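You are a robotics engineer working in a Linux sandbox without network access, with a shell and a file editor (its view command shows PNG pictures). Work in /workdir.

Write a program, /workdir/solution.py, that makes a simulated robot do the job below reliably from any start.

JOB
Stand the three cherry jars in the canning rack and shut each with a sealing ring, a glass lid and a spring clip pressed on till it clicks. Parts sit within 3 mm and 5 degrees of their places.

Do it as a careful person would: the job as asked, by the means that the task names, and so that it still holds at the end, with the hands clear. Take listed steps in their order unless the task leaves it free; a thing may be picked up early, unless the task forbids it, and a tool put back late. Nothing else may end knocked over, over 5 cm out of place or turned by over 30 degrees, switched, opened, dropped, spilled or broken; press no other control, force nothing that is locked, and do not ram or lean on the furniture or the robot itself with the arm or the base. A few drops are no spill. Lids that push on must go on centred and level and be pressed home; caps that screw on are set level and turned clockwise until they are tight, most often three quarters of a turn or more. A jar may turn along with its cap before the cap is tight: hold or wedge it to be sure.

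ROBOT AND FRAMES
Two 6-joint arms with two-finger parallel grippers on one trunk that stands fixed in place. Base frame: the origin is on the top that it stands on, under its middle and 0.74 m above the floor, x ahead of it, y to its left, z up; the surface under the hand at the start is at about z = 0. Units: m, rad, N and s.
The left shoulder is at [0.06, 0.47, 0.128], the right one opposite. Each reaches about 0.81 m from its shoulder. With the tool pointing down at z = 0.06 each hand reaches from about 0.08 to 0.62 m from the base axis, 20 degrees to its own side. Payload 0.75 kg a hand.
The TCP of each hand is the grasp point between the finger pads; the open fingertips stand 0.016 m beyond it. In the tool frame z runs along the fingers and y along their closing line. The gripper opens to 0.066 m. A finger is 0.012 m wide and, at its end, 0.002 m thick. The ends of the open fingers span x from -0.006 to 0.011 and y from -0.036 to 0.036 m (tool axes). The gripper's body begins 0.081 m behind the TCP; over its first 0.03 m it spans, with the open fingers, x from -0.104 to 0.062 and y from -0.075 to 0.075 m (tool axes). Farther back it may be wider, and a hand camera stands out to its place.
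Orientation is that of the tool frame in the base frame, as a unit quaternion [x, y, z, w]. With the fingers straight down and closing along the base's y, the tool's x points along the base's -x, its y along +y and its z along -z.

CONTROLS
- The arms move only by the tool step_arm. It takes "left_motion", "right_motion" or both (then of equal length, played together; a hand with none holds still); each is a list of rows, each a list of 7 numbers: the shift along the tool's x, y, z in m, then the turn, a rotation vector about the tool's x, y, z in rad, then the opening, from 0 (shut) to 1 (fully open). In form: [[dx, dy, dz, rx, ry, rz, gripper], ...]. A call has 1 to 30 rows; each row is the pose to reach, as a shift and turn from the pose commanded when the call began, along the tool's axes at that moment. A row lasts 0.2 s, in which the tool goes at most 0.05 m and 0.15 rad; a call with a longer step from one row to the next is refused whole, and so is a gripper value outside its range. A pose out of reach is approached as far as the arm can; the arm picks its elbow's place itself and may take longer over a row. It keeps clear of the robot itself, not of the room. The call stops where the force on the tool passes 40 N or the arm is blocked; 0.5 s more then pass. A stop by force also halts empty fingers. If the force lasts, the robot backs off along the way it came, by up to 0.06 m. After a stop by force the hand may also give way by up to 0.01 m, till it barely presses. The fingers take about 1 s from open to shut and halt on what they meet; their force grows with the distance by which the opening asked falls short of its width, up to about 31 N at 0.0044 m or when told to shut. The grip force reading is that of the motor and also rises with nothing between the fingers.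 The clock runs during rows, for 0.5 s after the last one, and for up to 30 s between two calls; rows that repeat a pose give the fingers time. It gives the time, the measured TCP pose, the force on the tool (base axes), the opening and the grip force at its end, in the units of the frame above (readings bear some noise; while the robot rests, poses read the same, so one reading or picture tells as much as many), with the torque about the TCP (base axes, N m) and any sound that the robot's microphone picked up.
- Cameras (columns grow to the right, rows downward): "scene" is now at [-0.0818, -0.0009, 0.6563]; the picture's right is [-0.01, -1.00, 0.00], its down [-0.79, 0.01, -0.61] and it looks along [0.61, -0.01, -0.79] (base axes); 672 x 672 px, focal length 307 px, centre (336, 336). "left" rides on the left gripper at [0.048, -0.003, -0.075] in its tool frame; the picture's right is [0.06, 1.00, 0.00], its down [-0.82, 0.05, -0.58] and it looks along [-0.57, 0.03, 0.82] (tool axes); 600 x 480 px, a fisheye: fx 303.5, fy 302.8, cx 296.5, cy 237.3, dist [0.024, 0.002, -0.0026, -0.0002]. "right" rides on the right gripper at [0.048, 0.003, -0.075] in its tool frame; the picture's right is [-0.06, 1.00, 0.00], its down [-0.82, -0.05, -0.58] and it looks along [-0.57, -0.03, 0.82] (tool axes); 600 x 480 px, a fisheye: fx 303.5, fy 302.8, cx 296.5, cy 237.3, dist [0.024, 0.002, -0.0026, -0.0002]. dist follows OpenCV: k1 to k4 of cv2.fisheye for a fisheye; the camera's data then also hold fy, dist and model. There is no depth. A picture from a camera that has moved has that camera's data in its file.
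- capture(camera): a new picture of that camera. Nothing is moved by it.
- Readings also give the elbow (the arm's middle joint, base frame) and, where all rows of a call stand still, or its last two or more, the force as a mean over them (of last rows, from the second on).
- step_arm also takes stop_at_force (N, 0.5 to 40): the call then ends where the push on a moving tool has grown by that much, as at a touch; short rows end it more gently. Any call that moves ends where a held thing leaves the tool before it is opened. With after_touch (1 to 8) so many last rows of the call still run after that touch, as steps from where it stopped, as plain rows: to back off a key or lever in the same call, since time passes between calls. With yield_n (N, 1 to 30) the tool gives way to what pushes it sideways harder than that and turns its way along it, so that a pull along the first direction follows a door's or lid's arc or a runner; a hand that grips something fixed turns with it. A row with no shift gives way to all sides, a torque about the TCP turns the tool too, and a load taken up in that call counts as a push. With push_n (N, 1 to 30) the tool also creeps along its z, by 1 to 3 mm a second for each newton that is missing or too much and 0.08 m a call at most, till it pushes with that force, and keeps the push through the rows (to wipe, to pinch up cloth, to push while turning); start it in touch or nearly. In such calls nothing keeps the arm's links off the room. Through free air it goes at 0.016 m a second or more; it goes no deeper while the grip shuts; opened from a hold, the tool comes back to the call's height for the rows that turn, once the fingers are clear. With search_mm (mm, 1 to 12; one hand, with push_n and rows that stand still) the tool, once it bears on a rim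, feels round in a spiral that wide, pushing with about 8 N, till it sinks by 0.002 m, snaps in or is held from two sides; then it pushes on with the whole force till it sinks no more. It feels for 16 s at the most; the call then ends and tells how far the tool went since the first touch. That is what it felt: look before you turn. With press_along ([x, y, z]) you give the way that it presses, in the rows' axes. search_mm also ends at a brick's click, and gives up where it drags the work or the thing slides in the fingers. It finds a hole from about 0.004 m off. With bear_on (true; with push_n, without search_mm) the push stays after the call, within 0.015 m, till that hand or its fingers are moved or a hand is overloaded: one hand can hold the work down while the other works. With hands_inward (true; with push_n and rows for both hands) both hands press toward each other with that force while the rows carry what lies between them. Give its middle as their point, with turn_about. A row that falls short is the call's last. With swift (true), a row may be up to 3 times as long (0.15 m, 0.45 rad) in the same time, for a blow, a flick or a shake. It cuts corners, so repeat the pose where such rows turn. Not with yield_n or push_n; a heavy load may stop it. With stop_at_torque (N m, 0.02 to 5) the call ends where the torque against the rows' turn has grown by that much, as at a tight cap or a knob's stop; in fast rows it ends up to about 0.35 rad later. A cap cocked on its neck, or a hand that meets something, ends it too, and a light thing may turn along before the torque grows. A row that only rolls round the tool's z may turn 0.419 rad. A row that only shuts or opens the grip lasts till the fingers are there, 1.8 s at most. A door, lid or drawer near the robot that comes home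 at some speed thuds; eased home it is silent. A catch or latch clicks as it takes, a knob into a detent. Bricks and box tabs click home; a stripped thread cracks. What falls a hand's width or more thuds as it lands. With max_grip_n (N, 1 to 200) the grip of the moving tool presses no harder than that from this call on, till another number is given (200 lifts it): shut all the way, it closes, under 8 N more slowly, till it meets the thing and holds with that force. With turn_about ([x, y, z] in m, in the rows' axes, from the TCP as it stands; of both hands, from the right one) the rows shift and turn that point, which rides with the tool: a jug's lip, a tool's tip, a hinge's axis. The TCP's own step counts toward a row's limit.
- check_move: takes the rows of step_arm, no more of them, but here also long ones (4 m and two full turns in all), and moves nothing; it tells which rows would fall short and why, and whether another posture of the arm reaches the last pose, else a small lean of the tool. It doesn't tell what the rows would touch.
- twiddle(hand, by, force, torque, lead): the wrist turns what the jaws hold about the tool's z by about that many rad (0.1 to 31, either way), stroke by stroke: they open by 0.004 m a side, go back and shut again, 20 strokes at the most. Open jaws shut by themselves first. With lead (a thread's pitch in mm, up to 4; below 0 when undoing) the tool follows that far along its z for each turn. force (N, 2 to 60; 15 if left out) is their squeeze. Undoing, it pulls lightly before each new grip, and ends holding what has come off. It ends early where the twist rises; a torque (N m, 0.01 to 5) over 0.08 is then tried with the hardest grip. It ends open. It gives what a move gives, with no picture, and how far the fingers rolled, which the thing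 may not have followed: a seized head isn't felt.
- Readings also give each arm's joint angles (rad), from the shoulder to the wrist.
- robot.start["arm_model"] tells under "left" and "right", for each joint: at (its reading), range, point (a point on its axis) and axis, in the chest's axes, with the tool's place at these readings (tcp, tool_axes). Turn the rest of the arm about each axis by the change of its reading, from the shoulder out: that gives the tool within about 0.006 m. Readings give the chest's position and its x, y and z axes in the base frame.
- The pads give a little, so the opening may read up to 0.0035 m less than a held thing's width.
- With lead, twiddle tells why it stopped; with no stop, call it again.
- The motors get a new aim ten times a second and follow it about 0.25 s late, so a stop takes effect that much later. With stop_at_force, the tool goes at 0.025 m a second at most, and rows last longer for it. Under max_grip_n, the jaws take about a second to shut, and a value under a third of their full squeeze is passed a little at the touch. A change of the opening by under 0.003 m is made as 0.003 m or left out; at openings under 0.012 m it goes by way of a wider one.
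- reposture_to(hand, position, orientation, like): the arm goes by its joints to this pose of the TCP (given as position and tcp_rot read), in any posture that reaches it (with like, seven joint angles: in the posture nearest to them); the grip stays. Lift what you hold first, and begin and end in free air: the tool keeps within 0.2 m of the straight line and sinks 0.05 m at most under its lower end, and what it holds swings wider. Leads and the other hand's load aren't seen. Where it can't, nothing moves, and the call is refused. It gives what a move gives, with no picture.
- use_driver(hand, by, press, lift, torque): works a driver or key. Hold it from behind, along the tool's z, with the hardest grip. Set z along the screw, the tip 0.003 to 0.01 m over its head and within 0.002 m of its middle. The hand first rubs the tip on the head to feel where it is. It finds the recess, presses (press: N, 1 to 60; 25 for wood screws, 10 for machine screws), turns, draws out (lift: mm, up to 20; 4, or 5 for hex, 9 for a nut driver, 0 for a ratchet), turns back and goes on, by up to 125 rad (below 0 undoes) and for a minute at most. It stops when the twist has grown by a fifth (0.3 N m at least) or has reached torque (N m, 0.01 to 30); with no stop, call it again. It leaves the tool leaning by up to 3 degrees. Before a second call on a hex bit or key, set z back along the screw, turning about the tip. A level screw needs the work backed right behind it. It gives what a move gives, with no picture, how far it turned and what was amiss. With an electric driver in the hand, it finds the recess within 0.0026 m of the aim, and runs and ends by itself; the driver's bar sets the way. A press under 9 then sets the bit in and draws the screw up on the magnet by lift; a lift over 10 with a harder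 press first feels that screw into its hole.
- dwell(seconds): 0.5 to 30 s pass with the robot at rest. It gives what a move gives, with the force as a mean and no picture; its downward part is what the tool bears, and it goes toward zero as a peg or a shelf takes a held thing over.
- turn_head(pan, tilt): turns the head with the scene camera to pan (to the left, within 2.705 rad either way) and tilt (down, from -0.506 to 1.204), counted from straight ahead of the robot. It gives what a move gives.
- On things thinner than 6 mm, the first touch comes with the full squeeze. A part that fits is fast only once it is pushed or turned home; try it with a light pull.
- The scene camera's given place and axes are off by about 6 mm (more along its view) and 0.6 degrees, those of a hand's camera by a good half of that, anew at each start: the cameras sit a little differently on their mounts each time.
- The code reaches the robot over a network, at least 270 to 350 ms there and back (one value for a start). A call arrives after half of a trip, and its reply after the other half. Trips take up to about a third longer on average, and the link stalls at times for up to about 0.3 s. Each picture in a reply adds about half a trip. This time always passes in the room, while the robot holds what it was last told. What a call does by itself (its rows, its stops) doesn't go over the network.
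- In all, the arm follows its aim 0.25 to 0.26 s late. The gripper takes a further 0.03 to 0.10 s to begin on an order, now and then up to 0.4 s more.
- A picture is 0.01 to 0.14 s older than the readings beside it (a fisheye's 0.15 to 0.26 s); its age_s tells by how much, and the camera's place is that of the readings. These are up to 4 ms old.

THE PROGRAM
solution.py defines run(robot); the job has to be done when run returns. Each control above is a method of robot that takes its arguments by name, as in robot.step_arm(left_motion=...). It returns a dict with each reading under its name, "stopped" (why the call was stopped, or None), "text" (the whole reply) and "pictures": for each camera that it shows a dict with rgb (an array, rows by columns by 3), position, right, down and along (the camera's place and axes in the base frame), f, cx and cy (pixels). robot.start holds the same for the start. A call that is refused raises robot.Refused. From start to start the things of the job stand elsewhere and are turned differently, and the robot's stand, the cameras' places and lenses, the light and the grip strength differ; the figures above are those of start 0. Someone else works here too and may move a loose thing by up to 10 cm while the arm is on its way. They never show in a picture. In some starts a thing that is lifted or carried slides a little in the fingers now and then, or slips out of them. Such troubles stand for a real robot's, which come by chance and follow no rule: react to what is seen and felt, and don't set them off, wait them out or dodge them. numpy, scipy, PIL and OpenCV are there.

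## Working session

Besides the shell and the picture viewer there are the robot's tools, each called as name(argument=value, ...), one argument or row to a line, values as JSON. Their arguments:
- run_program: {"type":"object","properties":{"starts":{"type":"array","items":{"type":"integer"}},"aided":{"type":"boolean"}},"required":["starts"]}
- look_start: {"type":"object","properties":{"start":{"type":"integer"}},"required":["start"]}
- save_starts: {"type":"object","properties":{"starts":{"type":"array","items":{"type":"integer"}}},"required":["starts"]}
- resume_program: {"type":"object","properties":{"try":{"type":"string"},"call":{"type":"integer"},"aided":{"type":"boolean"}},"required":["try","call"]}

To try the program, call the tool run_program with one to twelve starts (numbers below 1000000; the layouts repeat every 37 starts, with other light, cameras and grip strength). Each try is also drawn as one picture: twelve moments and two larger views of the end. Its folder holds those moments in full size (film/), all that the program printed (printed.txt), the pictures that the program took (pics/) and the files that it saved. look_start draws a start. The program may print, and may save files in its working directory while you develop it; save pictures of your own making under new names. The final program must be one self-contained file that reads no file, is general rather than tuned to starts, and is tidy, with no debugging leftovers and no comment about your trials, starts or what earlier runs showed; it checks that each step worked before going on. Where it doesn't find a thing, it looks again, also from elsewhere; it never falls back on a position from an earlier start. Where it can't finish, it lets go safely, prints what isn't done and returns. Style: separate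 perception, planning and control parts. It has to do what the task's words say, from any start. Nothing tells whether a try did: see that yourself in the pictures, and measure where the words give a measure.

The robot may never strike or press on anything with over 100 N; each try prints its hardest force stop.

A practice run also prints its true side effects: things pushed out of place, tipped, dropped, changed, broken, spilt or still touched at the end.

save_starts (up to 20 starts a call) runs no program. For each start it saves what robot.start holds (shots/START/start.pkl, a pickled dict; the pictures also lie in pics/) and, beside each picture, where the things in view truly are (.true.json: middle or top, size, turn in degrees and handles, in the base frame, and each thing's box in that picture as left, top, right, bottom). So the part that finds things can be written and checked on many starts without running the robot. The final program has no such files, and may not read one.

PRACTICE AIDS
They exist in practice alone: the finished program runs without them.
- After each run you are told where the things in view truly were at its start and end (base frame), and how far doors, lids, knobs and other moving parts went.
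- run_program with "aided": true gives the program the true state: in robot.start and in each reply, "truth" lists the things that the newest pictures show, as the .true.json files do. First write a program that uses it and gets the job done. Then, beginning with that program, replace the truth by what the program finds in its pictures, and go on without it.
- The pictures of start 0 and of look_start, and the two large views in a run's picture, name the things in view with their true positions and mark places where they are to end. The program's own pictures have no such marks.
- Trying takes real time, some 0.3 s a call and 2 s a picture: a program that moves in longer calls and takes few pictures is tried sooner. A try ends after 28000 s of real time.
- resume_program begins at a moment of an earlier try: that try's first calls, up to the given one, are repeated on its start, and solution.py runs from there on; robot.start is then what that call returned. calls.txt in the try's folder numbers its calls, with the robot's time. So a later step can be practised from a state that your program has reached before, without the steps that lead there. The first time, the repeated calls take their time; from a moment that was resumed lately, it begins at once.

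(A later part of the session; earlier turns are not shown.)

run_program(
  starts=[0],
  aided=true,
)

```text
start 0: the program ran to its end; ended at 149 s after 61 calls; force stops 0; side effects: none; picture: runs/008_start0/film.png
truly, at the start (base frame, m): canning rack middle [0.379, 0.043, 0.023], turned -82.0 degrees; open cherry jar middle [0.161, 0.165, 0.042], turned 170.0 degrees; sealing ring middle [0.348, -0.159, 0.022], turned -89.0 degrees; glass lid middle [0.198, -0.282, 0.01], turned 170.0 degrees; open cherry jar middle [0.147, 0.328, 0.042], turned 149.0 degrees; sealing ring middle [0.35, -0.249, 0.022], turned -89.0 degrees; glass lid middle [0.216, -0.439, 0.01], turned -70.0 degrees; open cherry jar middle [0.295, 0.379, 0.042], turned -119.0 degrees; sealing ring middle [0.352, -0.339, 0.022], turned -89.0 degrees; glass lid middle [0.561, -0.272, 0.01], turned -164.0 degrees; spring clip middle [0.401, 0.525, 0.007], turned 107.0 degrees; spring clip middle [0.323, 0.215, 0.012], turned 167.0 degrees; spring clip middle [0.318, 0.49, 0.011], turned -45.0 degrees; ring board middle [0.395, -0.247, 0.011], turned -89.0 degrees; clip board middle [0.388, 0.345, 0.019], turned -90.0 degrees; leaflet middle [0.652, 0.021, 0.133], turned -94.0 degrees
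truly, at the end (base frame, m): canning rack middle [0.379, 0.043, 0.023], turned -82.0 degrees; open cherry jar middle [0.161, 0.165, 0.042], turned 170.0 degrees; sealing ring middle [0.348, -0.159, 0.022], turned -89.0 degrees; glass lid middle [0.198, -0.282, 0.01], turned 170.0 degrees; open cherry jar middle [0.147, 0.328, 0.042], turned 149.0 degrees; sealing ring middle [0.35, -0.249, 0.022], turned -89.0 degrees; glass lid middle [0.216, -0.439, 0.01], turned -70.0 degrees; open cherry jar middle [0.295, 0.379, 0.042], turned -119.0 degrees; sealing ring middle [0.352, -0.339, 0.022], turned -89.0 degrees; glass lid middle [0.561, -0.272, 0.01], turned -164.0 degrees; spring clip middle [0.401, 0.525, 0.007], turned 107.0 degrees; spring clip middle [0.323, 0.215, 0.012], turned 167.0 degrees; spring clip middle [0.318, 0.49, 0.011], turned -45.0 degrees; clip board middle [0.388, 0.345, 0.019], turned -90.0 degrees; canning pot middle [0.628, 0.51, 0.085], turned -90.0 degrees
 err [ 0.4  1.7 -2.2] [ 0.06 -0.56  2.87] fit 0.3 track [-3.  1.  4. -2. -5.  1.]
left 1 58 pred err [-1.5 -3.5 -0.1] [-0.03  0.72  0.42] fit 0.3 track [ 1.  4. -4. -1.  5.  4.]
left 2 68 pred err [-3.2  0.5 -1.8] [-0.07 -0.2  -0.06] fit 0.3 track [-0. -0.  1.  3. -1.  2.]
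left 3 62 pred err [ 0.1  1.2 -0.2] [ 0.11  0.   -0.06] fit 0.3 track [ 2.  2. -2. -5. -3.  1.]
left 4 59 pred err [0.7 0.2 0.6] [-0.13 -0.06 -0.12] fit 0.31 track [-1.  0.  0.  5.  1.  2.]
left 5 54 pred err [ 0.3  0.1 -0.4] [-0.12 -0.01 -0.02] fit 0.31 track [ 5.  5.  0. -7.  2.  7.]
left 6 63 pred err [ 0.2  0.6 -0.3] [ 0.1  -0.02 -0.04] fit 0.32 track [-0.  2. -0. -3.  5. -4.]
left 7 63 pred err [-0.3  0.2 -0.4] [ 0.07 -0.09 -0.03] fit 0.31 track [ 1.  2. -1. -3.  5. -4.]
left 8 57 pred err [ 0.6 -0.1  0.5] [0.02 0.1  0.04] fit 0.38 track [-2. -4. 10.  2. -5. -2.]
[-5.1 -4.1 -3.8 20.5  3.2 36.1 -0.7 -1.4 -5.8  2.9  3.7 -1.3  0.7  1.4 -4.  -2.8  2.1  2.6]
right 0 59 pred err [-1.  -1.3 -2.7] [-3.02  1.52 -4.84] fit 0.38 track [ 2.  7. -9. -2. -0.  2.]
right 1 38 pred err [-1.5  8.3 -0.7] [ 0.29 -0.26 -0.63] fit 0.38 track [ -1.  10. -20.  -1.  17.   0.]
right 2 59 pred err [-1.3 -2.2 -1.4] [-0.57  0.34  0.05] fit 0.38 track [-1.  3. -1.  7.  1. -5.]
right 3 64 pred err [ 0.6 -0.5 -0. ] [-0.07 -0.1   0.07] fit 0.38 track [-3.  2.  0.  0.  0. -5.]
right 4 56 pred err [-0.1  0.   0.2] [-0.02  0.01  0.03] fit 0.38 track [-2.  0.  3. -2. -2.  4.]
right 5 51 pred err [-0.3  0.1 -0.1] [-0.09  0.02 -0.07] fit 0.38 track [ 1.  1. -1.  1.  2. -0.]
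right 6 59 pred err [ 0.8 -0.4 -0.1] [ 0.05 -0.19 -0.04] fit 0.38 track [-1.  0.  4.  7. -1. -8.]
right 7 63 pred err [-0.6 -0.4 -0.3] [0.07 0.06 0.01] fit 0.39 track [ 2.  5. -5. -2. -1.  3.]
right 8 58 pred err [-0.3  0.   0.2] [-0.03 -0.07  0.03] fit 0.4 track [ 1.  3. -3.  1.  2.  7.]
[ 16.    0.6  -9.2 -58.7  -1.9 -59.5  -2.    2.   -6.3  -6.2   1.    4.   -5.2   1.6  -0.2   0.3  -1.5  -1.8]
Traceback (most recent call last):
  File "solution.py", line 863, in run
    try: fn(SPY)
         ~~^^^^^
  File "solution.py", line 926, in run
    rig=Rig(robot);rig.calibrate();checkpoint('cal',rig)
                                   ~~~~~~~~~~^^^^^^^^^^^
  File "solution.py", line 855, in checkpoint
    with open(f'ck_{name}.pkl','wb') as f: _P(f).dump((SPY.n,obj))
                                           ~~~~~~~~~~^^^^^^^^^^^^^
_pickle.PicklingError: Can't pickle <class '<run_path>.Rig'>: import of module '<run_path>' failed
calls 61 real 123 cpu 13
```

```bash
cd /workdir && ls dev dev/src runs && cat dev/harness.py && cat dev/exp_common.py && cat dev/e.py
```

```text
dev:
an1.py
an10.py
an11.py
an2.py
an3.py
an4.py
an5.py
an6.py
an7.py
an8.py
an9.py
base0.py
build.py
cal4.pkl
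cal4b.pkl
core0.py
crop.py
e.py
exp_common.py
fake.py
harness.py
kin0.py
list.py
mont.py
sol.py
src
v

dev/src:
10_geometry.py
20_parts.py
30_calibration.py
50_planning.py
60_control.py

runs:
002_start1
004_start0
005_start4
006_start0
007_start0
008_start0
# ---- dev harness
import pickle, time, traceback, sys
np.set_printoptions(precision=4,suppress=True,linewidth=200)
deg=np.degrees
class Spy:
    def __init__(s,robot):
        s._r=robot; s.start=robot.start; s.Refused=robot.Refused; s.log=[]; s.truth=robot.start.get('truth'); s.n=0; s.clock=0
    def __getattr__(s,k):
        if k.startswith('__'): raise AttributeError(k)
        def call(**kw):
            d=getattr(s._r,k)(**kw); s.n+=1; s.clock=d.get('clock',s.clock)
            if d.get('truth'): s.truth=d['truth']
            if k!='capture': s.log.append((s.n,k,kw,{a:b for a,b in d.items() if a not in('truth','pictures')}))
            return d
        return call
    def __reduce__(s): return (dict,())
VIEWS=[]
def keep(tag,view,**kw):
    d=dict(vars(view)); d['rgb']=d['rgb'].astype(np.uint8); d={k:v for k,v in d.items() if not(isinstance(v,np.ndarray) and v.size>1000 and k!='rgb')}
    VIEWS.append(dict(tag=tag,view=d,truth=SPY.truth,n=SPY.n,**kw)); return view
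def things(name,truth=None): return [t for t in (truth or SPY.truth) if t['name']==name]
def all_truth():
    SPY.capture(camera='scene'); return SPY.truth
class _P(pickle.Pickler):
    def reducer_override(s,o):
        if isinstance(o,type) and globals().get(o.__name__) is o and o.__name__ in _MINE: return (eval,('__import__("sys")._cls["%s"]'%o.__name__,))
        return NotImplemented
_MINE=[k for k,v in list(globals().items()) if isinstance(v,type) and v.__module__==__name__]
sys._cls=globals()
def checkpoint(name,obj):
    with open(f'ck_{name}.pkl','wb') as f: _P(f).dump((SPY.n,obj))
    print('CHECKPOINT',name,'call',SPY.n,'t',SPY.clock)
def restore(path):
    n,obj=pickle.load(open(path,'rb')); SPY.n=n; return obj
def dev_run(fn):
    def run(robot):
        global SPY
        SPY=Spy(robot); t=time.time()
        try: fn(SPY)
        except Exception: traceback.print_exc(file=sys.stdout)
        finally:
            pickle.dump(dict(log=SPY.log,views=VIEWS),open('log.pkl','wb'))
            print('calls',SPY.n,'real',round(time.time()-t),'cpu',round(time.process_time()))
    return run
def truth_obstacles(truth,skip=None):
    out=[]
    for t in truth:
        c=np.array(t['centre']);n=t['name'];F=flat_pose(*c,rad(t['yaw']))
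        if skip is not None and norm(c[:2]-skip[:2])<.012 and n not in('canning rack','ring board','clip board'): continue
        if n=='canning rack':
            out.append(Post(c,.115,.025))
        elif 'jar' in n or 'lid' in n: out.append(Post(c,.029,t['foot_top_z'][1]))
        elif n=='leaflet': out.append(Box(F,np.array(t['size'])/2))
        elif 'pot' in n: out.append(Post(c,.15,.17))
        elif n=='ring board': out.append(Box(flat_pose(c[0],c[1],0,rad(t['yaw'])),(.135,.105,.008)))
        elif n=='clip board': out.append(Box(F,np.array(t['size'])/2))
    return out
class Rig:
    def __init__(s,robot):
        s.robot=robot; s.arms={k:Arm(robot,k) for k in SIDES}; s.truth=robot.start['truth']
        if not any('pot' in t['name'] for t in s.truth): s.truth=s.truth+[dict(name='pot',centre=[.628,.48,.085],yaw=0)]
    def planner(s,arm,skip=None,load=None):
        other=s.arms['left' if arm.side=='right' else 'right']
        return Planner(arm.model,truth_obstacles(s.truth,skip)+robot_fixtures([a.nominal.shoulder for a in s.arms.values()])+arm_shapes(other.model,other.q),arm.opening,load)
    def go(s,arm,q,**kw):
        if q.shape==(4,4): q=s.planner(arm).posture(q)
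        arm.travel(s.planner(arm,**kw).route(arm.wanted,q))
    def park(s,arm):
        sh=arm.nominal.shoulder; az=np.sign(sh[1])*.5
        s.go(arm,pose(sh*[1,1,0]+.22*heading(az)+.28*Z,tool_axes(az)))
    def calibrate(s,n=9):
        t=things('canning rack',s.truth)[0]
        s.cal=Calibration({k:a.model for k,a in s.arms.items()},flat_pose(*t['centre'][:2],0,rad(t['yaw'])))
        s.cal.spread[-3:]=[.0003,.0003,.01]
        rng=np.random.default_rng(0)
        for a in s.arms.values(): a.take_over()
        for a in s.arms.values(): s.park(a)
        for a in s.arms.values():
            pl=s.planner(a);c=s.cal.rack[:3,3];az=bearing(c-a.nominal.shoulder);Q=[]
            while len(Q)<60:
                q=pl.posture(viewing_pose(a.model,c,rng.uniform(.19,.34),az+rng.uniform(-1.8,1.8),rng.uniform(0,.85),rng.uniform(-np.pi,np.pi)))
                if q is not None and pl.clearance(q)[0]>.06: Q.append(q)
            v=View(s.robot.start['pictures'][a.side],np.eye(4))
            for k in range(n):
                q=max(Q,key=lambda q:s.cal.gain(a.side,q,v)-1.*travel(a.q,q))
                s.go(a,q);v=keep('cal',a.look(),q=a.q,side=a.side)
                m=match_holes(v,s.cal.rack,*((.04,.125,.09) if k<2 else (.02,.05,.03)))
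                if m is None: print('no match');Q=[x for x in Q if x is not q];continue
                e=(m[2]-v.camera)[:3,3]*1e3
                print(a.side,k,len(m[0]),'pred err',e.round(1),deg(to_rotvec(inv(v.camera)@m[2])).round(2),'fit',round(s.cal.add(a.side,a.q,v,m[0],m[1]),2),'track',((a.q-a.wanted)*1e3).round())
            print((a.model.errors*1e3).round(1))
            s.park(a)
        s.cal.sightings=[]
    def view(s,arm,target,dist,az,slant,tag,margin=.02,**kw):
        pl=s.planner(arm)
        k,q=pl.best([viewing_pose(arm.model,target,dist,az,slant,r) for r in np.arange(0,6.28,.26)],arm.q,margin)
        if q is None: print('no view',tag,az,slant);return
        s.go(arm,q);return keep(tag,arm.look(),target=target,**kw)
def truth_obstacles(truth,skip=None):
    out=[]
    for t in truth:
        c=np.array(t['centre']);n=t['name'];F=flat_pose(*c,rad(t['yaw']))
        if skip is not None and norm(c[:2]-skip[:2])<.012 and n not in('canning rack','ring board','clip board'): continue
        if n=='canning rack':
            out.append(Post(c,.115,.025))
        elif 'jar' in n or 'lid' in n: out.append(Post(c,.029,t['foot_top_z'][1]))
        elif n=='leaflet': out.append(Box(F,np.array(t['size'])/2))
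        elif 'pot' in n: out.append(Post(c,.15,.17))
        elif n=='ring board': out.append(Box(flat_pose(c[0],c[1],0,rad(t['yaw'])),(.135,.105,.008)))
        elif n=='clip board': out.append(Box(F,np.array(t['size'])/2))
    return out
class Rig:
    def __init__(s,robot):
        s.robot=robot; s.arms={k:Arm(robot,k) for k in SIDES}; s.truth=robot.start['truth']
        if not any('pot' in t['name'] for t in s.truth): s.truth=s.truth+[dict(name='pot',centre=[.628,.48,.085],yaw=0)]
    def planner(s,arm,skip=None,load=None):
        other=s.arms['left' if arm.side=='right' else 'right']
        return Planner(arm.model,truth_obstacles(s.truth,skip)+robot_fixtures([a.nominal.shoulder for a in s.arms.values()])+arm_shapes(other.model,other.q),arm.opening,load)
    def go(s,arm,q,**kw):
        if q.shape==(4,4): q=s.planner(arm).posture(q)
        arm.travel(s.planner(arm,**kw).route(arm.wanted,q))
    def park(s,arm):
        sh=arm.nominal.shoulder; az=np.sign(sh[1])*.5
        s.go(arm,pose(sh*[1,1,0]+.22*heading(az)+.28*Z,tool_axes(az)))
    def calibrate(s,n=9):
        t=things('canning rack',s.truth)[0]
        s.cal=Calibration({k:a.model for k,a in s.arms.items()},flat_pose(*t['centre'][:2],0,rad(t['yaw'])))
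        s.cal.spread[-3:]=[.0003,.0003,.01]
        rng=np.random.default_rng(0)
        for a in s.arms.values(): a.take_over()
        for a in s.arms.values(): s.park(a)
        for a in s.arms.values():
            pl=s.planner(a);c=s.cal.rack[:3,3];az=bearing(c-a.nominal.shoulder);Q=[]
            while len(Q)<60:
                q=pl.posture(viewing_pose(a.model,c,rng.uniform(.19,.34),az+rng.uniform(-1.8,1.8),rng.uniform(0,.85),rng.uniform(-np.pi,np.pi)))
                if q is not None and pl.clearance(q)[0]>.06: Q.append(q)
            v=View(s.robot.start['pictures'][a.side],np.eye(4))
            for k in range(n):
                q=max(Q,key=lambda q:s.cal.gain(a.side,q,v)-1.*travel(a.q,q))
                s.go(a,q);v=keep('cal',a.look(),q=a.q,side=a.side)
                m=match_holes(v,s.cal.rack,*((.04,.125,.09) if k<2 else (.02,.05,.03)))
                if m is None: print('no match');Q=[x for x in Q if x is not q];continue
                e=(m[2]-v.camera)[:3,3]*1e3
                print(a.side,k,len(m[0]),'pred err',e.round(1),deg(to_rotvec(inv(v.camera)@m[2])).round(2),'fit',round(s.cal.add(a.side,a.q,v,m[0],m[1]),2),'track',((a.q-a.wanted)*1e3).round())
            print((a.model.errors*1e3).round(1))
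            s.park(a)
        s.cal.sightings=[]
    def view(s,arm,target,dist,az,slant,tag,margin=.02,**kw):
        pl=s.planner(arm)
        k,q=pl.best([viewing_pose(arm.model,target,dist,az,slant,r) for r in np.arange(0,6.28,.26)],arm.q,margin)
        if q is None: print('no view',tag,az,slant);return
        s.go(arm,q);return keep(tag,arm.look(),target=target,**kw)
@dev_run
def run(robot):
    rig=Rig(robot);rig.calibrate();checkpoint('cal',rig)
    L,R=rig.arms['left'],rig.arms['right']
    for arm,name,k,z in ((L,'open cherry jar',0,.06),(L,'spring clip',0,.007),(R,'glass lid',0,.01),(R,'sealing ring',1,.02)):
        t=things(name,rig.truth)[k];c=np.array(t['centre']);c[2]=z;az=bearing(c-arm.nominal.shoulder)
        for d,a,sl in ((.14,0,0),(.14,0,.5),(.14,1.57,.6),(.14,-1.57,.6),(.14,3.14,.5),(.14,.7,.9),(.14,-.7,.9),(.14,1.57,1.15),(.14,-1.57,1.15),(.14,0,1.3)):
            rig.view(arm,c,d,az+a,sl,name,t=t,margin=.012)
        if name in('spring clip','sealing ring'): rig.park(arm)
    # gripper pictures
    for az in (0,1.57):
        rig.go(R,pose([.3,-.15,.12],tool_axes(az)))
        rig.view(L,np.array([.3,-.15,.18]),.3,-1.57,1.45,'hand',other=R.tool)
        rig.park(L)
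```

```bash
cd /workdir && cat dev/src/10_geometry.py dev/src/20_parts.py
```

```text
"""Stand three cherry jars in the canning rack and shut each with ring, lid and clip.

Parts of the program: geometry, perception, planning, control and the job itself.
Units are metres, radians and newtons; poses are 4 x 4 matrices in the base frame.
"""
import itertools
from dataclasses import dataclass

import cv2
import numpy as np
from scipy import ndimage
from scipy.optimize import least_squares
from scipy.spatial import cKDTree
from scipy.spatial.transform import Rotation

# =====================================================================================
# Geometry
# =====================================================================================

X, Y, Z = np.eye(3)
SIDES = ("left", "right")
rad = np.radians
inv = np.linalg.inv
norm = np.linalg.norm


class Trouble(Exception):
    """A step that did not work out."""


def turn(axis, angle):
    """Rotation matrices about the x (0), y (1) or z (2) axis."""
    angle = np.asarray(angle, float)
    i, j = (axis + 1) % 3, (axis + 2) % 3
    matrix = np.zeros(angle.shape + (3, 3))
    matrix[..., axis, axis] = 1.0
    matrix[..., i, i] = matrix[..., j, j] = np.cos(angle)
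    matrix[..., j, i] = np.sin(angle)
    matrix[..., i, j] = -matrix[..., j, i]
    return matrix


def from_rotvec(vector):
    return cv2.Rodrigues(np.array(vector, float))[0]


def to_rotvec(matrix):
    return Rotation.from_matrix(matrix[..., :3, :3]).as_rotvec()


def pose(position=(0.0, 0.0, 0.0), rotation=np.eye(3)):
    position = np.asarray(position, float)
    result = np.zeros(position.shape[:-1] + (4, 4))
    result[..., :3, :3], result[..., :3, 3], result[..., 3, 3] = rotation, position, 1.0
    return result


def small_pose(six):
    """The pose for a shift (first three numbers) and a rotation vector (last three)."""
    return pose(six[:3], from_rotvec(six[3:]))


def flat_pose(x, y, z, yaw):
    return pose((x, y, z), turn(2, yaw))


def shifted(frame, shift):
    return pose(frame[:3, 3] + shift, frame[:3, :3])


def blend(first, second, share):
    rotation = from_rotvec(share * to_rotvec(first[:3, :3].T @ second[:3, :3]))
    return pose(first[:3, 3] + share * (second[:3, 3] - first[:3, 3]), first[:3, :3] @ rotation)


def apply(frame, points):
    return np.asarray(points, float) @ frame[:3, :3].T + frame[:3, 3]


def unit(vector):
    return vector / (norm(vector, axis=-1, keepdims=True) + 1e-12)


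def wrap(angle, period=2 * np.pi):
    return (angle + period / 2) % period - period / 2


def bearing(vector):
    return np.arctan2(vector[1], vector[0])


def heading(angle):
    return np.stack([np.cos(angle), np.sin(angle), np.zeros_like(angle)], -1)


def spokes(count):
    """Level unit vectors all the way round."""
    return heading(np.arange(count) * 2 * np.pi / count)


def angle_between(first, second):
    return np.arccos(np.clip(unit(first) @ unit(second), -1.0, 1.0))


def tool_axes(azimuth, lean=0.0):
    """Fingers down with the camera looking towards azimuth, the tips then leant that way."""
    return turn(2, azimuth) @ turn(1, np.pi - lean)


class Kinematics:
    """The nominal arm: waist, shoulder, elbow and a three-joint wrist."""

    UPPER_ARM = np.array([0.0595, 0.0, 0.3])
    FOREARM = 0.3
    HAND = 0.1997
    JOINTS = [0, 1, 3, 4, 5, 6]
    MASSES = ((1, 0.8), (2, 0.3), (3, 0.45), (5, 0.75))

    def __init__(self, start, side):
        model = start["arm_model"][side]
        self.shoulder = np.round(np.add(start["chest position"], model["point"][1]), 3)
        mirrored = np.sign(model["axis"][0][2])
        self.sign = np.array([mirrored, 1, 1, mirrored, 1, mirrored])
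        self.low, self.high = np.array(model["range"])[self.JOINTS].T

    def chain(self, q):
        """Elbow, wrist centre and tool pose for one or many sets of joint angles."""
        q = np.asarray(q, float)
        waist = turn(2, q[..., 0])
        elbow = self.shoulder + waist @ turn(1, q[..., 1]) @ self.UPPER_ARM
        forearm = waist @ turn(1, q[..., 1] + q[..., 2])
        wrist = elbow + self.FOREARM * forearm[..., 2]
        hand = forearm @ turn(2, q[..., 3]) @ turn(1, q[..., 4]) @ turn(2, q[..., 5])
        return elbow, wrist, pose(wrist + self.HAND * hand[..., 2], hand)

    def forward(self, q):
        return self.chain(q)[2]

    def inverse(self, tool):
        """Both elbow-up solutions for a tool pose, or none where it is out of reach."""
        wrist = tool[:3, 3] - self.HAND * tool[:3, 2] - self.shoulder
        reach, upper = np.hypot(*wrist[:2]), norm(self.UPPER_ARM)
        cosine = (wrist @ wrist - upper ** 2 - self.FOREARM ** 2) / (2 * upper * self.FOREARM)
        if abs(cosine) > 1:
            return []
        bend, kink = np.arccos(cosine), np.arctan2(self.UPPER_ARM[0], self.UPPER_ARM[2])
        shoulder = np.arctan2(reach, wrist[2]) - kink - np.arctan2(
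            self.FOREARM * np.sin(bend), upper + self.FOREARM * cosine)
        arm = [bearing(wrist), shoulder, bend + kink]
        rest = (turn(2, arm[0]) @ turn(1, arm[1] + arm[2])).T @ tool[:3, :3]
        pitch = np.arccos(np.clip(rest[2, 2], -1, 1))
        return [np.array(arm + [np.arctan2(s * rest[1, 2], s * rest[0, 2]), s * pitch,
                                np.arctan2(s * rest[2, 1], -s * rest[2, 0])]) for s in (1, -1)]

    def axes(self, q):
        """A point on each joint's axis, and the axes."""
        elbow, wrist, tool = self.chain(q)
        waist = turn(2, q[0])
        forearm = waist @ turn(1, q[1] + q[2]) @ turn(2, q[3])
        return (np.array([self.shoulder, self.shoulder, elbow, elbow, wrist, wrist]),
                np.array([Z, waist[:, 1], waist[:, 1], forearm[:, 2], forearm[:, 1], tool[:3, 2]]))

    def levers(self, q, point):
        """How each joint moves a point of the hand (6 x 3)."""
        origins, axes = self.axes(q)
        return np.cross(axes, point - origins)

    def gravity(self, q, payload=0.0):
        """The torque that the arm's weight and a payload put on each joint."""
        elbow, wrist, tool = self.chain(q)
        origins, axes = self.axes(q)
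        centres = ((self.shoulder + elbow) / 2, elbow + 0.35 * (wrist - elbow),
                   elbow + 0.75 * (wrist - elbow), tool[:3, 3] - 0.12 * tool[:3, 2], tool[:3, 3])
        torque = np.zeros(6)
        for (last, mass), centre in zip(self.MASSES + ((5, payload),), centres):
            torque[:last + 1] -= 9.81 * mass * np.cross(axes, centre - origins)[:last + 1, 2]
        return torque


class ArmModel:
    """The true arm: the nominal one with errors in joint zeros, footing and camera mount."""

    SPREAD = np.array([0.02, 0.012, 0.012, 0.04, 0.03, 0.03]
                      + [0.004] * 3 + [0.01] * 3 + [0.0025] * 3 + [0.005] * 3)

    def __init__(self, start, side):
        self.nominal = Kinematics(start, side)
        read = pose(start[side + "_position"],
                    Rotation.from_quat(start[side + "_tcp_rot"]).as_matrix())
        self.given_mount = inv(read) @ given_camera(start["pictures"][side])
        self.set_errors(np.zeros(len(self.SPREAD)))

    def set_errors(self, errors):
        self.errors = np.array(errors)
        foot = pose(self.nominal.shoulder)
        self.footing = foot @ small_pose(errors[6:12]) @ inv(foot)
        self.mount = self.given_mount @ small_pose(errors[12:])

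    def tool(self, q):
        return self.footing @ self.nominal.forward(q + self.errors[:6])

    def camera(self, q):
        return self.tool(q) @ self.mount

    def solutions(self, tool):
        return [q - self.errors[:6] for q in self.nominal.inverse(inv(self.footing) @ tool)]

    def solve(self, tool, near):
        """The joint angles for a tool pose that continue from near."""
        options = [near + wrap(q - near) for q in self.solutions(tool)]
        if not options:
            raise Trouble("a pose is out of reach")
        return min(options, key=lambda q: np.abs(q - near).sum())


def given_camera(picture):
    axes = np.array([picture["right"], picture["down"], picture["along"]]).T
    return pose(picture["position"], Rotation.from_matrix(axes).as_matrix())


class View:
    """A picture with its lens and the pose of its camera."""

    def __init__(self, picture, camera):
        self.rgb = np.asarray(picture["rgb"], np.float32)
        self.camera = camera
        self.centre = np.array([picture["cx"], picture["cy"]], float)
        self.focal = np.array([picture["f"], picture.get("fy", picture["f"])], float)
        self.fisheye = picture.get("dist")

    @property
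    def eye(self):
        return self.camera[:3, 3]

    def _stretch(self, angle):
        k, square = self.fisheye, angle * angle
        return 1 + square * (k[0] + square * (k[1] + square * (k[2] + square * k[3])))

    def project(self, points, camera=None):
        camera = self.camera if camera is None else camera
        local = (np.asarray(points, float) - camera[:3, 3]) @ camera[:3, :3]
        if self.fisheye is None:
            scale = 1 / np.maximum(local[..., 2], 1e-6)
        else:
            off_axis = np.hypot(local[..., 0], local[..., 1]) + 1e-12
            angle = np.arctan2(off_axis, local[..., 2])
            scale = angle * self._stretch(np.minimum(angle, 1.5)) / off_axis
        return self.centre + self.focal * local[..., :2] * scale[..., None]

    def rays(self, pixels):
        plane = (np.asarray(pixels, float) - self.centre) / self.focal
        radius = norm(plane, axis=-1, keepdims=True) + 1e-12
        if self.fisheye is None:
            angle = np.arctan(radius)
        else:
            angle = radius
            for _ in range(6):
                angle = radius / self._stretch(angle)
        local = np.concatenate([plane * np.sin(angle) / radius, np.cos(angle)], -1)
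        return local @ self.camera[:3, :3].T

    def on_level(self, pixels, height):
        rays = self.rays(pixels)
        return self.eye + rays * ((height - self.eye[2]) / np.minimum(rays[..., 2:], -1e-3))


def sample(image, pixels, outside=0.0):
    """Values of an image at sub-pixel places (an array of at least 1 x 1 x 2)."""
    pixels = np.asarray(pixels, np.float32)
    flat = pixels.reshape(-1, pixels.shape[-2], 2)
    values = cv2.remap(image, flat, None, cv2.INTER_LINEAR, borderValue=(outside,) * 4)
    return values.reshape(pixels.shape[:-1] + image.shape[2:])


class Plan:
    """A level raster over the table; columns run along x and rows along y."""

    def __init__(self, low, high, step):
        self.low, self.step = np.array(low[:2], float), step
        x, y = (np.arange(a, b, step) for a, b in zip(low[:2], high[:2]))
        self.xy = np.stack(np.meshgrid(x, y), -1)

    @classmethod
    def around(cls, centre, half, step):
        return cls(np.subtract(centre[:2], half), np.add(centre[:2], half), step)

    def points(self, height):
        return np.dstack([self.xy, np.full(self.xy.shape[:2], height)])

    def draw(self, view, image, height):
        """An image of a view as it looks from straight above on the level at this height."""
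        return sample(image, view.project(self.points(height)))

    def blur(self, image, size):
        return cv2.GaussianBlur(image, (0, 0), size / self.step)

    def peaks(self, score, apart, least):
        """Places (x, y, score) of the local maxima, best first, to a fraction of a cell."""
        size = 2 * int(apart / self.step) + 1
        top = (score >= cv2.dilate(score, np.ones((size, size), np.uint8))) & (score > least)
        top[[0, -1]] = top[:, [0, -1]] = False
        row, column = np.nonzero(top)
        here, shifts = score[row, column], []
        for down, across in ((0, 1), (1, 0)):
            before, after = score[row - down, column - across], score[row + down, column + across]
            shifts.append(0.5 * (before - after) / np.minimum(before - 2 * here + after, -1e-9))
        found = np.c_[self.xy[row, column] + self.step * np.transpose(shifts), here]
        return found[np.argsort(-here)]


# Sizes of the things.  Each has its origin in the middle of its underside.

RACK_RADIUS = 0.115
PLATE_TOP = 0.005
CUP_TOP = PLATE_TOP + 0.02
CUP_INNER, CUP_OUTER = 0.0293, 0.032
CUPS = 0.062 * heading(rad([90, 210, 330]))
HANDLES = rad([30, 150, 270])
HANDLE_OUT, HANDLE_HALF, HANDLE_TOP = 0.105, 0.028, 0.045
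HOLES = np.concatenate([0.113 * share * spokes(6 * (k + 1)) + PLATE_TOP * Z
                        for k, share in enumerate((0.16, 0.36, 0.56, 0.74, 0.9))])

JAR_RADIUS, JAR_HEIGHT = 0.028, 0.085
LID_RADIUS, LID_HEIGHT = 0.028, 0.019
RING_OUTER, RING_HEIGHT = 0.0285, 0.003
```

```bash
cd /workdir && cat dev/src/30_calibration.py dev/src/50_planning.py
```

```text
# =====================================================================================
# Perception
# =====================================================================================

def brightness(view):
    return np.log(view.rgb.mean(2) + 8)


def find_holes(view, centre):
    """Pixels of the round dark holes on the rack's plate around centre."""
    plan = Plan.around(centre, 0.16, 0.0007)
    grey = plan.draw(view, brightness(view), PLATE_TOP)
    smooth = plan.blur(grey, 0.0012)
    around = np.min([np.roll(smooth, tuple(np.rint(step[:2] * 0.0053 / plan.step).astype(int)), (0, 1))
                     for step in spokes(12)], 0)
    spots = plan.peaks(plan.blur(grey, 0.003) - plan.blur(grey, 0.001), 0.002, 0.02)
    cells = np.rint((spots[:, :2] - plan.low) / plan.step).astype(int)
    spots = spots[(around - smooth)[cells[:, 1], cells[:, 0]] > 0.12]
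    return view.project(np.c_[spots[:, :2], np.full(len(spots), PLATE_TOP)])


def align_holes(seen, rack, reach, swing, zoom):
    """Move points seen on the plate so that most of them lie on the rack's holes."""
    plan = Plan.around((0, 0), 0.26, 0.001)
    gaps = cKDTree(HOLES[:, :2]).query(plan.xy, distance_upper_bound=0.008)[0]
    reward = np.exp(-(gaps / 0.0025) ** 2)
    local = apply(inv(rack), seen)
    shifts = Plan.around((0, 0), reach, 0.002).xy.reshape(-1, 1, 2)
    best, moved = -1.0, None
    for angle, scale in itertools.product(np.arange(-swing, swing + 0.01, 0.025),
                                          np.arange(1 - zoom, 1.01 + zoom, 0.03)):
        trials = scale * (local @ turn(2, angle))[:, :2] + shifts
        cells = np.clip(np.rint((trials - plan.low) / plan.step).astype(int), 0, len(reward) - 1)
        scores = reward[cells[..., 1], cells[..., 0]].sum(1)
        if scores.max() > best:
            best, moved = scores.max(), trials[scores.argmax()]
    return moved


def match_holes(view, rack, reach, swing=0.0, zoom=0.0):
    """Which holes a view shows, their pixels and the camera pose that they imply; or None."""
    pixels = find_holes(view, rack[:3, 3])
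    if len(pixels) < 12:
        return None
    holes, tree = apply(rack, HOLES), cKDTree(HOLES[:, :2])
    local = align_holes(view.on_level(pixels, PLATE_TOP), rack, reach, swing, zoom)
    trial = View.__new__(View)
    vars(trial).update(vars(view))
    for gate in (0.004, 0.003, 0.002, 0.001):
        gaps, index = tree.query(local)
        good = gaps < gate
        if good.sum() < 12:
            return None
        fit = least_squares(
            lambda step: (view.project(holes[index[good]], trial.camera @ small_pose(step))
                          - pixels[good]).ravel(), np.zeros(6), loss="soft_l1", f_scale=0.4)
        trial.camera = trial.camera @ small_pose(fit.x)
        local = apply(inv(rack), trial.on_level(pixels, PLATE_TOP))[:, :2]
    if good.sum() < 0.55 * len(pixels) or fit.fun.std() > 0.5:
        return None
    return index[good], pixels[good], trial.camera


def slopes(function, at, steps):
    """A function's value and its derivatives by finite differences."""
    value = function(at)
    return value, np.transpose([(function(at + step) - value) / step.sum() for step in np.diag(steps)])


class Calibration:
    """Fits both arms' errors and the rack's place to the holes that the hand cameras saw."""

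    PIXEL_NOISE = 0.25
    HOLES_PER_VIEW = 12

    def __init__(self, models, rack):
        self.models = models
        self.place = np.array([rack[0, 3], rack[1, 3], bearing(rack[:, 0])])
        self.first_place = self.place.copy()
        self.sightings = []
        size = len(ArmModel.SPREAD)
        self.columns = {side: np.r_[k * size:(k + 1) * size, 2 * size:2 * size + 3]
                        for k, side in enumerate(SIDES)}
        self.spread = np.r_[ArmModel.SPREAD, ArmModel.SPREAD, 0.01, 0.01, 0.1]
        self.information = np.diag(self.spread ** -2)

    @property
    def rack(self):
        return flat_pose(*self.place[:2], 0.0, self.place[2])

    def _linearise(self, side, q, view, index):
        """Where holes should show, how that depends on the unknowns, and the view's weight."""
        model, errors = self.models[side], self.models[side].errors

        def pixels(unknowns):
            model.set_errors(unknowns[:-3])
            rack = flat_pose(*unknowns[-3:-1], 0.0, unknowns[-1])
            return view.project(apply(rack, HOLES[index]), model.camera(q)).ravel()

        value, slope = slopes(pixels, np.r_[errors, self.place], np.full(len(errors) + 3, 1e-5))
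        model.set_errors(errors)
        full = np.zeros((len(value), len(self.spread)))
        full[:, self.columns[side]] = slope
        return value, full, self.HOLES_PER_VIEW / len(index) / self.PIXEL_NOISE ** 2

    def add(self, side, q, view, index, pixels):
        """Take in one view and refit; returns the worst view's misfit in pixels."""
        self.sightings.append((side, q, view, index, pixels))
        for _ in range(3):
            offsets = np.concatenate([self.models[s].errors for s in SIDES]
                                     + [self.place - self.first_place])
            self.information, pull, misfits = np.diag(self.spread ** -2), offsets / self.spread ** 2, []
            for *sighting, seen in self.sightings:
                value, slope, weight = self._linearise(*sighting)
                self.information = self.information + weight * slope.T @ slope
                pull = pull + weight * slope.T @ (value - seen.ravel())
                misfits.append(np.sqrt(np.mean((value - seen.ravel()) ** 2)))
            offsets = offsets - np.linalg.solve(self.information, pull)
            for s in SIDES:
                self.models[s].set_errors(offsets[self.columns[s][:-3]])
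            self.place = self.first_place + offsets[-3:]
        return max(misfits)

    def gain(self, side, q, view):
        """How much a view from these joint angles would tell."""
        _, slope, weight = self._linearise(side, q, view, np.arange(0, len(HOLES), 5))
        return np.linalg.slogdet(self.information + weight * slope.T @ slope)[1]


# =====================================================================================
# Planning
# =====================================================================================

@dataclass
class Box:
    frame: np.ndarray
    half: tuple

    def distance(self, points):
        beyond = np.abs((points - self.frame[:3, 3]) @ self.frame[:3, :3]) - self.half
        return norm(np.maximum(beyond, 0), axis=-1) + np.minimum(beyond.max(-1), 0)


@dataclass
class Post:
    """An upright cylinder that stands on the table."""
    centre: np.ndarray
    radius: float
    top: float

    def distance(self, points):
        out = np.hypot(points[..., 0] - self.centre[0], points[..., 1] - self.centre[1]) - self.radius
        up = points[..., 2] - self.top
        return np.hypot(np.maximum(out, 0), np.maximum(up, 0)) + np.minimum(np.maximum(out, up), 0)


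@dataclass
class Rod:
    start: np.ndarray
    end: np.ndarray
    radius: float

    def distance(self, points):
        along, offset = self.end - self.start, points - self.start
        share = np.clip((offset * along).sum(-1) / (along * along).sum(-1), 0, 1)
        return norm(offset - share[..., None] * along, axis=-1) - self.radius


def box_points(low, high, spacing):
    """Points over the surface of a box."""
    lines = [np.linspace(a, b, int(np.ceil((b - a) / spacing)) + 1) for a, b in zip(low, high)]
    grid = np.stack(np.meshgrid(*lines), -1).reshape(-1, 3)
    return grid[(np.isclose(grid, low) | np.isclose(grid, high)).any(1)]


def drum_points(radius, low, high):
    return np.concatenate([radius * spokes(12) + height * Z
                           for height in np.linspace(low, high, int((high - low) / 0.03) + 2)])


FINGER_TIP = 0.016
FULL_OPENING = 0.066
# Cross-sections of a finger: place along the tool's z, least and greatest x, thickness.
FINGER_SECTIONS = np.array([[-0.081, -0.016, 0.02, 0.042], [-0.055, -0.014, 0.018, 0.042],
                            [-0.04, -0.012, 0.016, 0.032], [0.0, -0.007, 0.012, 0.011],
                            [FINGER_TIP, -0.006, 0.011, 0.003]])
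HAND_BODY = np.concatenate([box_points((-0.03, -0.075, -0.115), (0.03, 0.075, -0.081), 0.025),
                            box_points((-0.104, -0.025, -0.135), (-0.03, 0.025, -0.081), 0.025),
                            box_points((0.03, -0.015, -0.1), (0.064, 0.015, -0.066), 0.02),
                            drum_points(0.04, -0.19, -0.125)])


def finger_points(width):
    points = []
    for z in (FINGER_TIP, 0.008, 0.0, -0.012, -0.026, -0.04, -0.055, -0.07):
        low, high, thick = (np.interp(z, FINGER_SECTIONS[:, 0], FINGER_SECTIONS[:, k]) for k in (1, 2, 3))
        points += [(x, sign * (width / 2 + y), z)
                   for x in (low, high) for y in (0.0, thick) for sign in (-1, 1)]
    return np.array(points)


def hand_points(width, load=None):
    return np.concatenate([HAND_BODY, finger_points(width)] + ([] if load is None else [load]))


def robot_fixtures(shoulders):
    """The head's pole and the feet of the arms."""
    shapes = [Post(np.zeros(3), 0.055, 0.12), Rod(0.1 * Z, np.array([-0.09, 0.0, 0.6]), 0.03)]
    for shoulder in shoulders:
        shapes += [Post(shoulder, 0.105, 0.02), Post(shoulder, 0.07, 0.16),
                   Box(pose((shoulder[0] - 0.12, shoulder[1], 0.04)), (0.09, 0.06, 0.04))]
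    return shapes


def arm_shapes(model, q):
    """An arm as an obstacle for the other."""
    (elbow, wrist, _), tool = model.nominal.chain(q), model.tool(q)
    return [Rod(model.nominal.shoulder, elbow, 0.07), Rod(elbow, wrist, 0.06),
            Rod(wrist, tool[:3, 3], 0.05), Box(tool @ pose((-0.02, 0, -0.08)), (0.1, 0.09, 0.065))]


class Planner:
    """Collision checks and paths for one arm with its fingers and load as they are."""

    JOINT_MARGIN = 0.12
    LEAST_ELBOW, LEAST_WRIST = 0.5, 0.25
    MOST_FOREARM_ROLL = 1.75
    LINK_RADIUS = 0.045

    def __init__(self, model, obstacles, width=FULL_OPENING, load=None):
        self.model, self.obstacles = model, obstacles
        self.points = hand_points(width, load)
        self.low = model.nominal.low + self.JOINT_MARGIN
        self.high = model.nominal.high - self.JOINT_MARGIN
        self.low[[2, 3, 4]] = self.LEAST_ELBOW, -self.MOST_FOREARM_ROLL, self.LEAST_WRIST
        self.high[3] = self.MOST_FOREARM_ROLL

    def allowed(self, q):
        return bool(np.all((q >= self.low) & (q <= self.high)))

    def posture(self, tool):
        """Joint angles for a tool pose in the usual posture, or None."""
        return next((q for q in self.model.solutions(tool) if self.allowed(q)), None)

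    def clearance(self, path):
        """The least gap to anything, for each set of joint angles."""
        path = np.atleast_2d(path)
        elbow, wrist, _ = self.model.nominal.chain(path)
        tools = self.model.tool(path)
        hand = self.points @ tools[:, :3, :3].transpose(0, 2, 1) + tools[:, None, :3, 3]
        shares = np.linspace(0, 1.05, 8)[:, None]
        forearm = elbow[:, None] + shares * (wrist - elbow)[:, None]
        upper_arm = Rod(self.model.nominal.shoulder, elbow[:, None], self.LINK_RADIUS)
        gaps = np.minimum(hand[..., 2].min(1), upper_arm.distance(hand).min(1))
        for shape in self.obstacles:
            gaps = np.minimum(gaps, shape.distance(forearm).min(1) - self.LINK_RADIUS)
            near = shape.distance(tools[:, :3, 3] - 0.07 * tools[:, :3, 2]) < gaps + 0.2
            if near.any():
                gaps[near] = np.minimum(gaps[near], shape.distance(hand[near]).min(1))
        return gaps

    def line(self, q, goal):
        """Joint angles along the straight line from the tool's pose at q to goal, or None."""
        start = self.model.tool(q)
        count = int(max(norm(goal[:3, 3] - start[:3, 3]) / 0.008,
                        norm(to_rotvec(inv(start) @ goal)) / 0.05)) + 1
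        path = [q]
        for share in np.arange(1, count + 1) / count:
            tool = blend(start, goal, share)
            if not self.model.solutions(tool):
                return None
            path.append(self.model.solve(tool, path[-1]))
        path = np.array(path)
        slack = self.JOINT_MARGIN / 2
        return path if np.all((path > self.low - slack) & (path < self.high + slack)) else None

    def _free(self, first, second, margin):
        steps = np.abs(second - first) / (0.03, 0.03, 0.04, 0.08, 0.08, 0.15)
        return self.clearance(np.linspace(first, second, int(steps.max()) + 2)).min() > margin

    def route(self, start, goal, margin=0.025):
        """Corners of a free path in joint space."""
        margin = min(margin, self.clearance([start, goal]).min() - 0.002)
        random = np.random.default_rng(0)
        reached, corners = [[start], [goal]], [start, goal]
        for attempt in range(400):
            if all(self._free(a, b, margin) for a, b in zip(corners, corners[1:])):
                return self._shorten(corners, margin)
            mix = start + random.uniform() * (goal - start)
            spread = min(1.0, 0.1 + attempt / 60)
            via = np.clip(mix + spread * (random.normal(size=6) * (0.5, 0.4, 0.4, 0.4, 0.4, 0.6)
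                                          - (0, 0.5, 0.1, 0, -0.3, 0)), self.low, self.high)
            links = [next((k for k in range(min(len(side), 5))
                           if self._free(side[k], via, margin) and (k == 0 or side[k] is not via)), None)
                     for side in reached]
            if None not in links:
                ahead, behind = (side[:1] + side[k:k + 1] * (k > 0) for side, k in zip(reached, links))
                corners = ahead + [via] + behind[::-1]
            for side, k in zip(reached, links):
                if k == 0:
                    side.insert(1, via)
        raise Trouble("no free way for the arm")

    def _shorten(self, corners, margin):
        for k in range(1, len(corners) - 1):
            for _ in range(4):
                straighter = (corners[k - 1] + 4 * corners[k] + corners[k + 1]) / 6
                if self._free(corners[k - 1], straighter, margin) and \
                        self._free(straighter, corners[k + 1], margin):
                    corners[k] = straighter
        return np.array(corners)

    def best(self, tools, near, margin, costs=None):
        """Of some tool poses the cheapest that is in reach and clear: (index, joint angles)."""
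        options = []
        for k, tool in enumerate(tools):
            q = self.posture(tool)
            if q is not None:
                options.append((travel(near, q) + (0 if costs is None else costs[k]), k, q))
        for _, k, q in sorted(options, key=lambda option: option[0]):
            if self.clearance(q)[0] > margin:
                return k, q
        return None, None


def travel(first, second):
    """A rough price of moving between two sets of joint angles."""
    return float(np.abs(second - first) @ (0.3, 0.3, 0.2, 0.15, 0.1, 0.1))


SIGHT = unit(np.array([-0.25, 0.0, 1.0]))


def viewing_pose(model, target, distance, azimuth, slant, roll):
    """A tool pose that shows target clear of the fingers, seen slanted towards azimuth."""
    level = turn(1, -np.arctan2(SIGHT[0], SIGHT[2]))
    axes = tool_axes(azimuth, slant) @ turn(2, roll) @ level
    return pose(target - axes @ (model.mount[:3, 3] + distance * SIGHT), axes)
```

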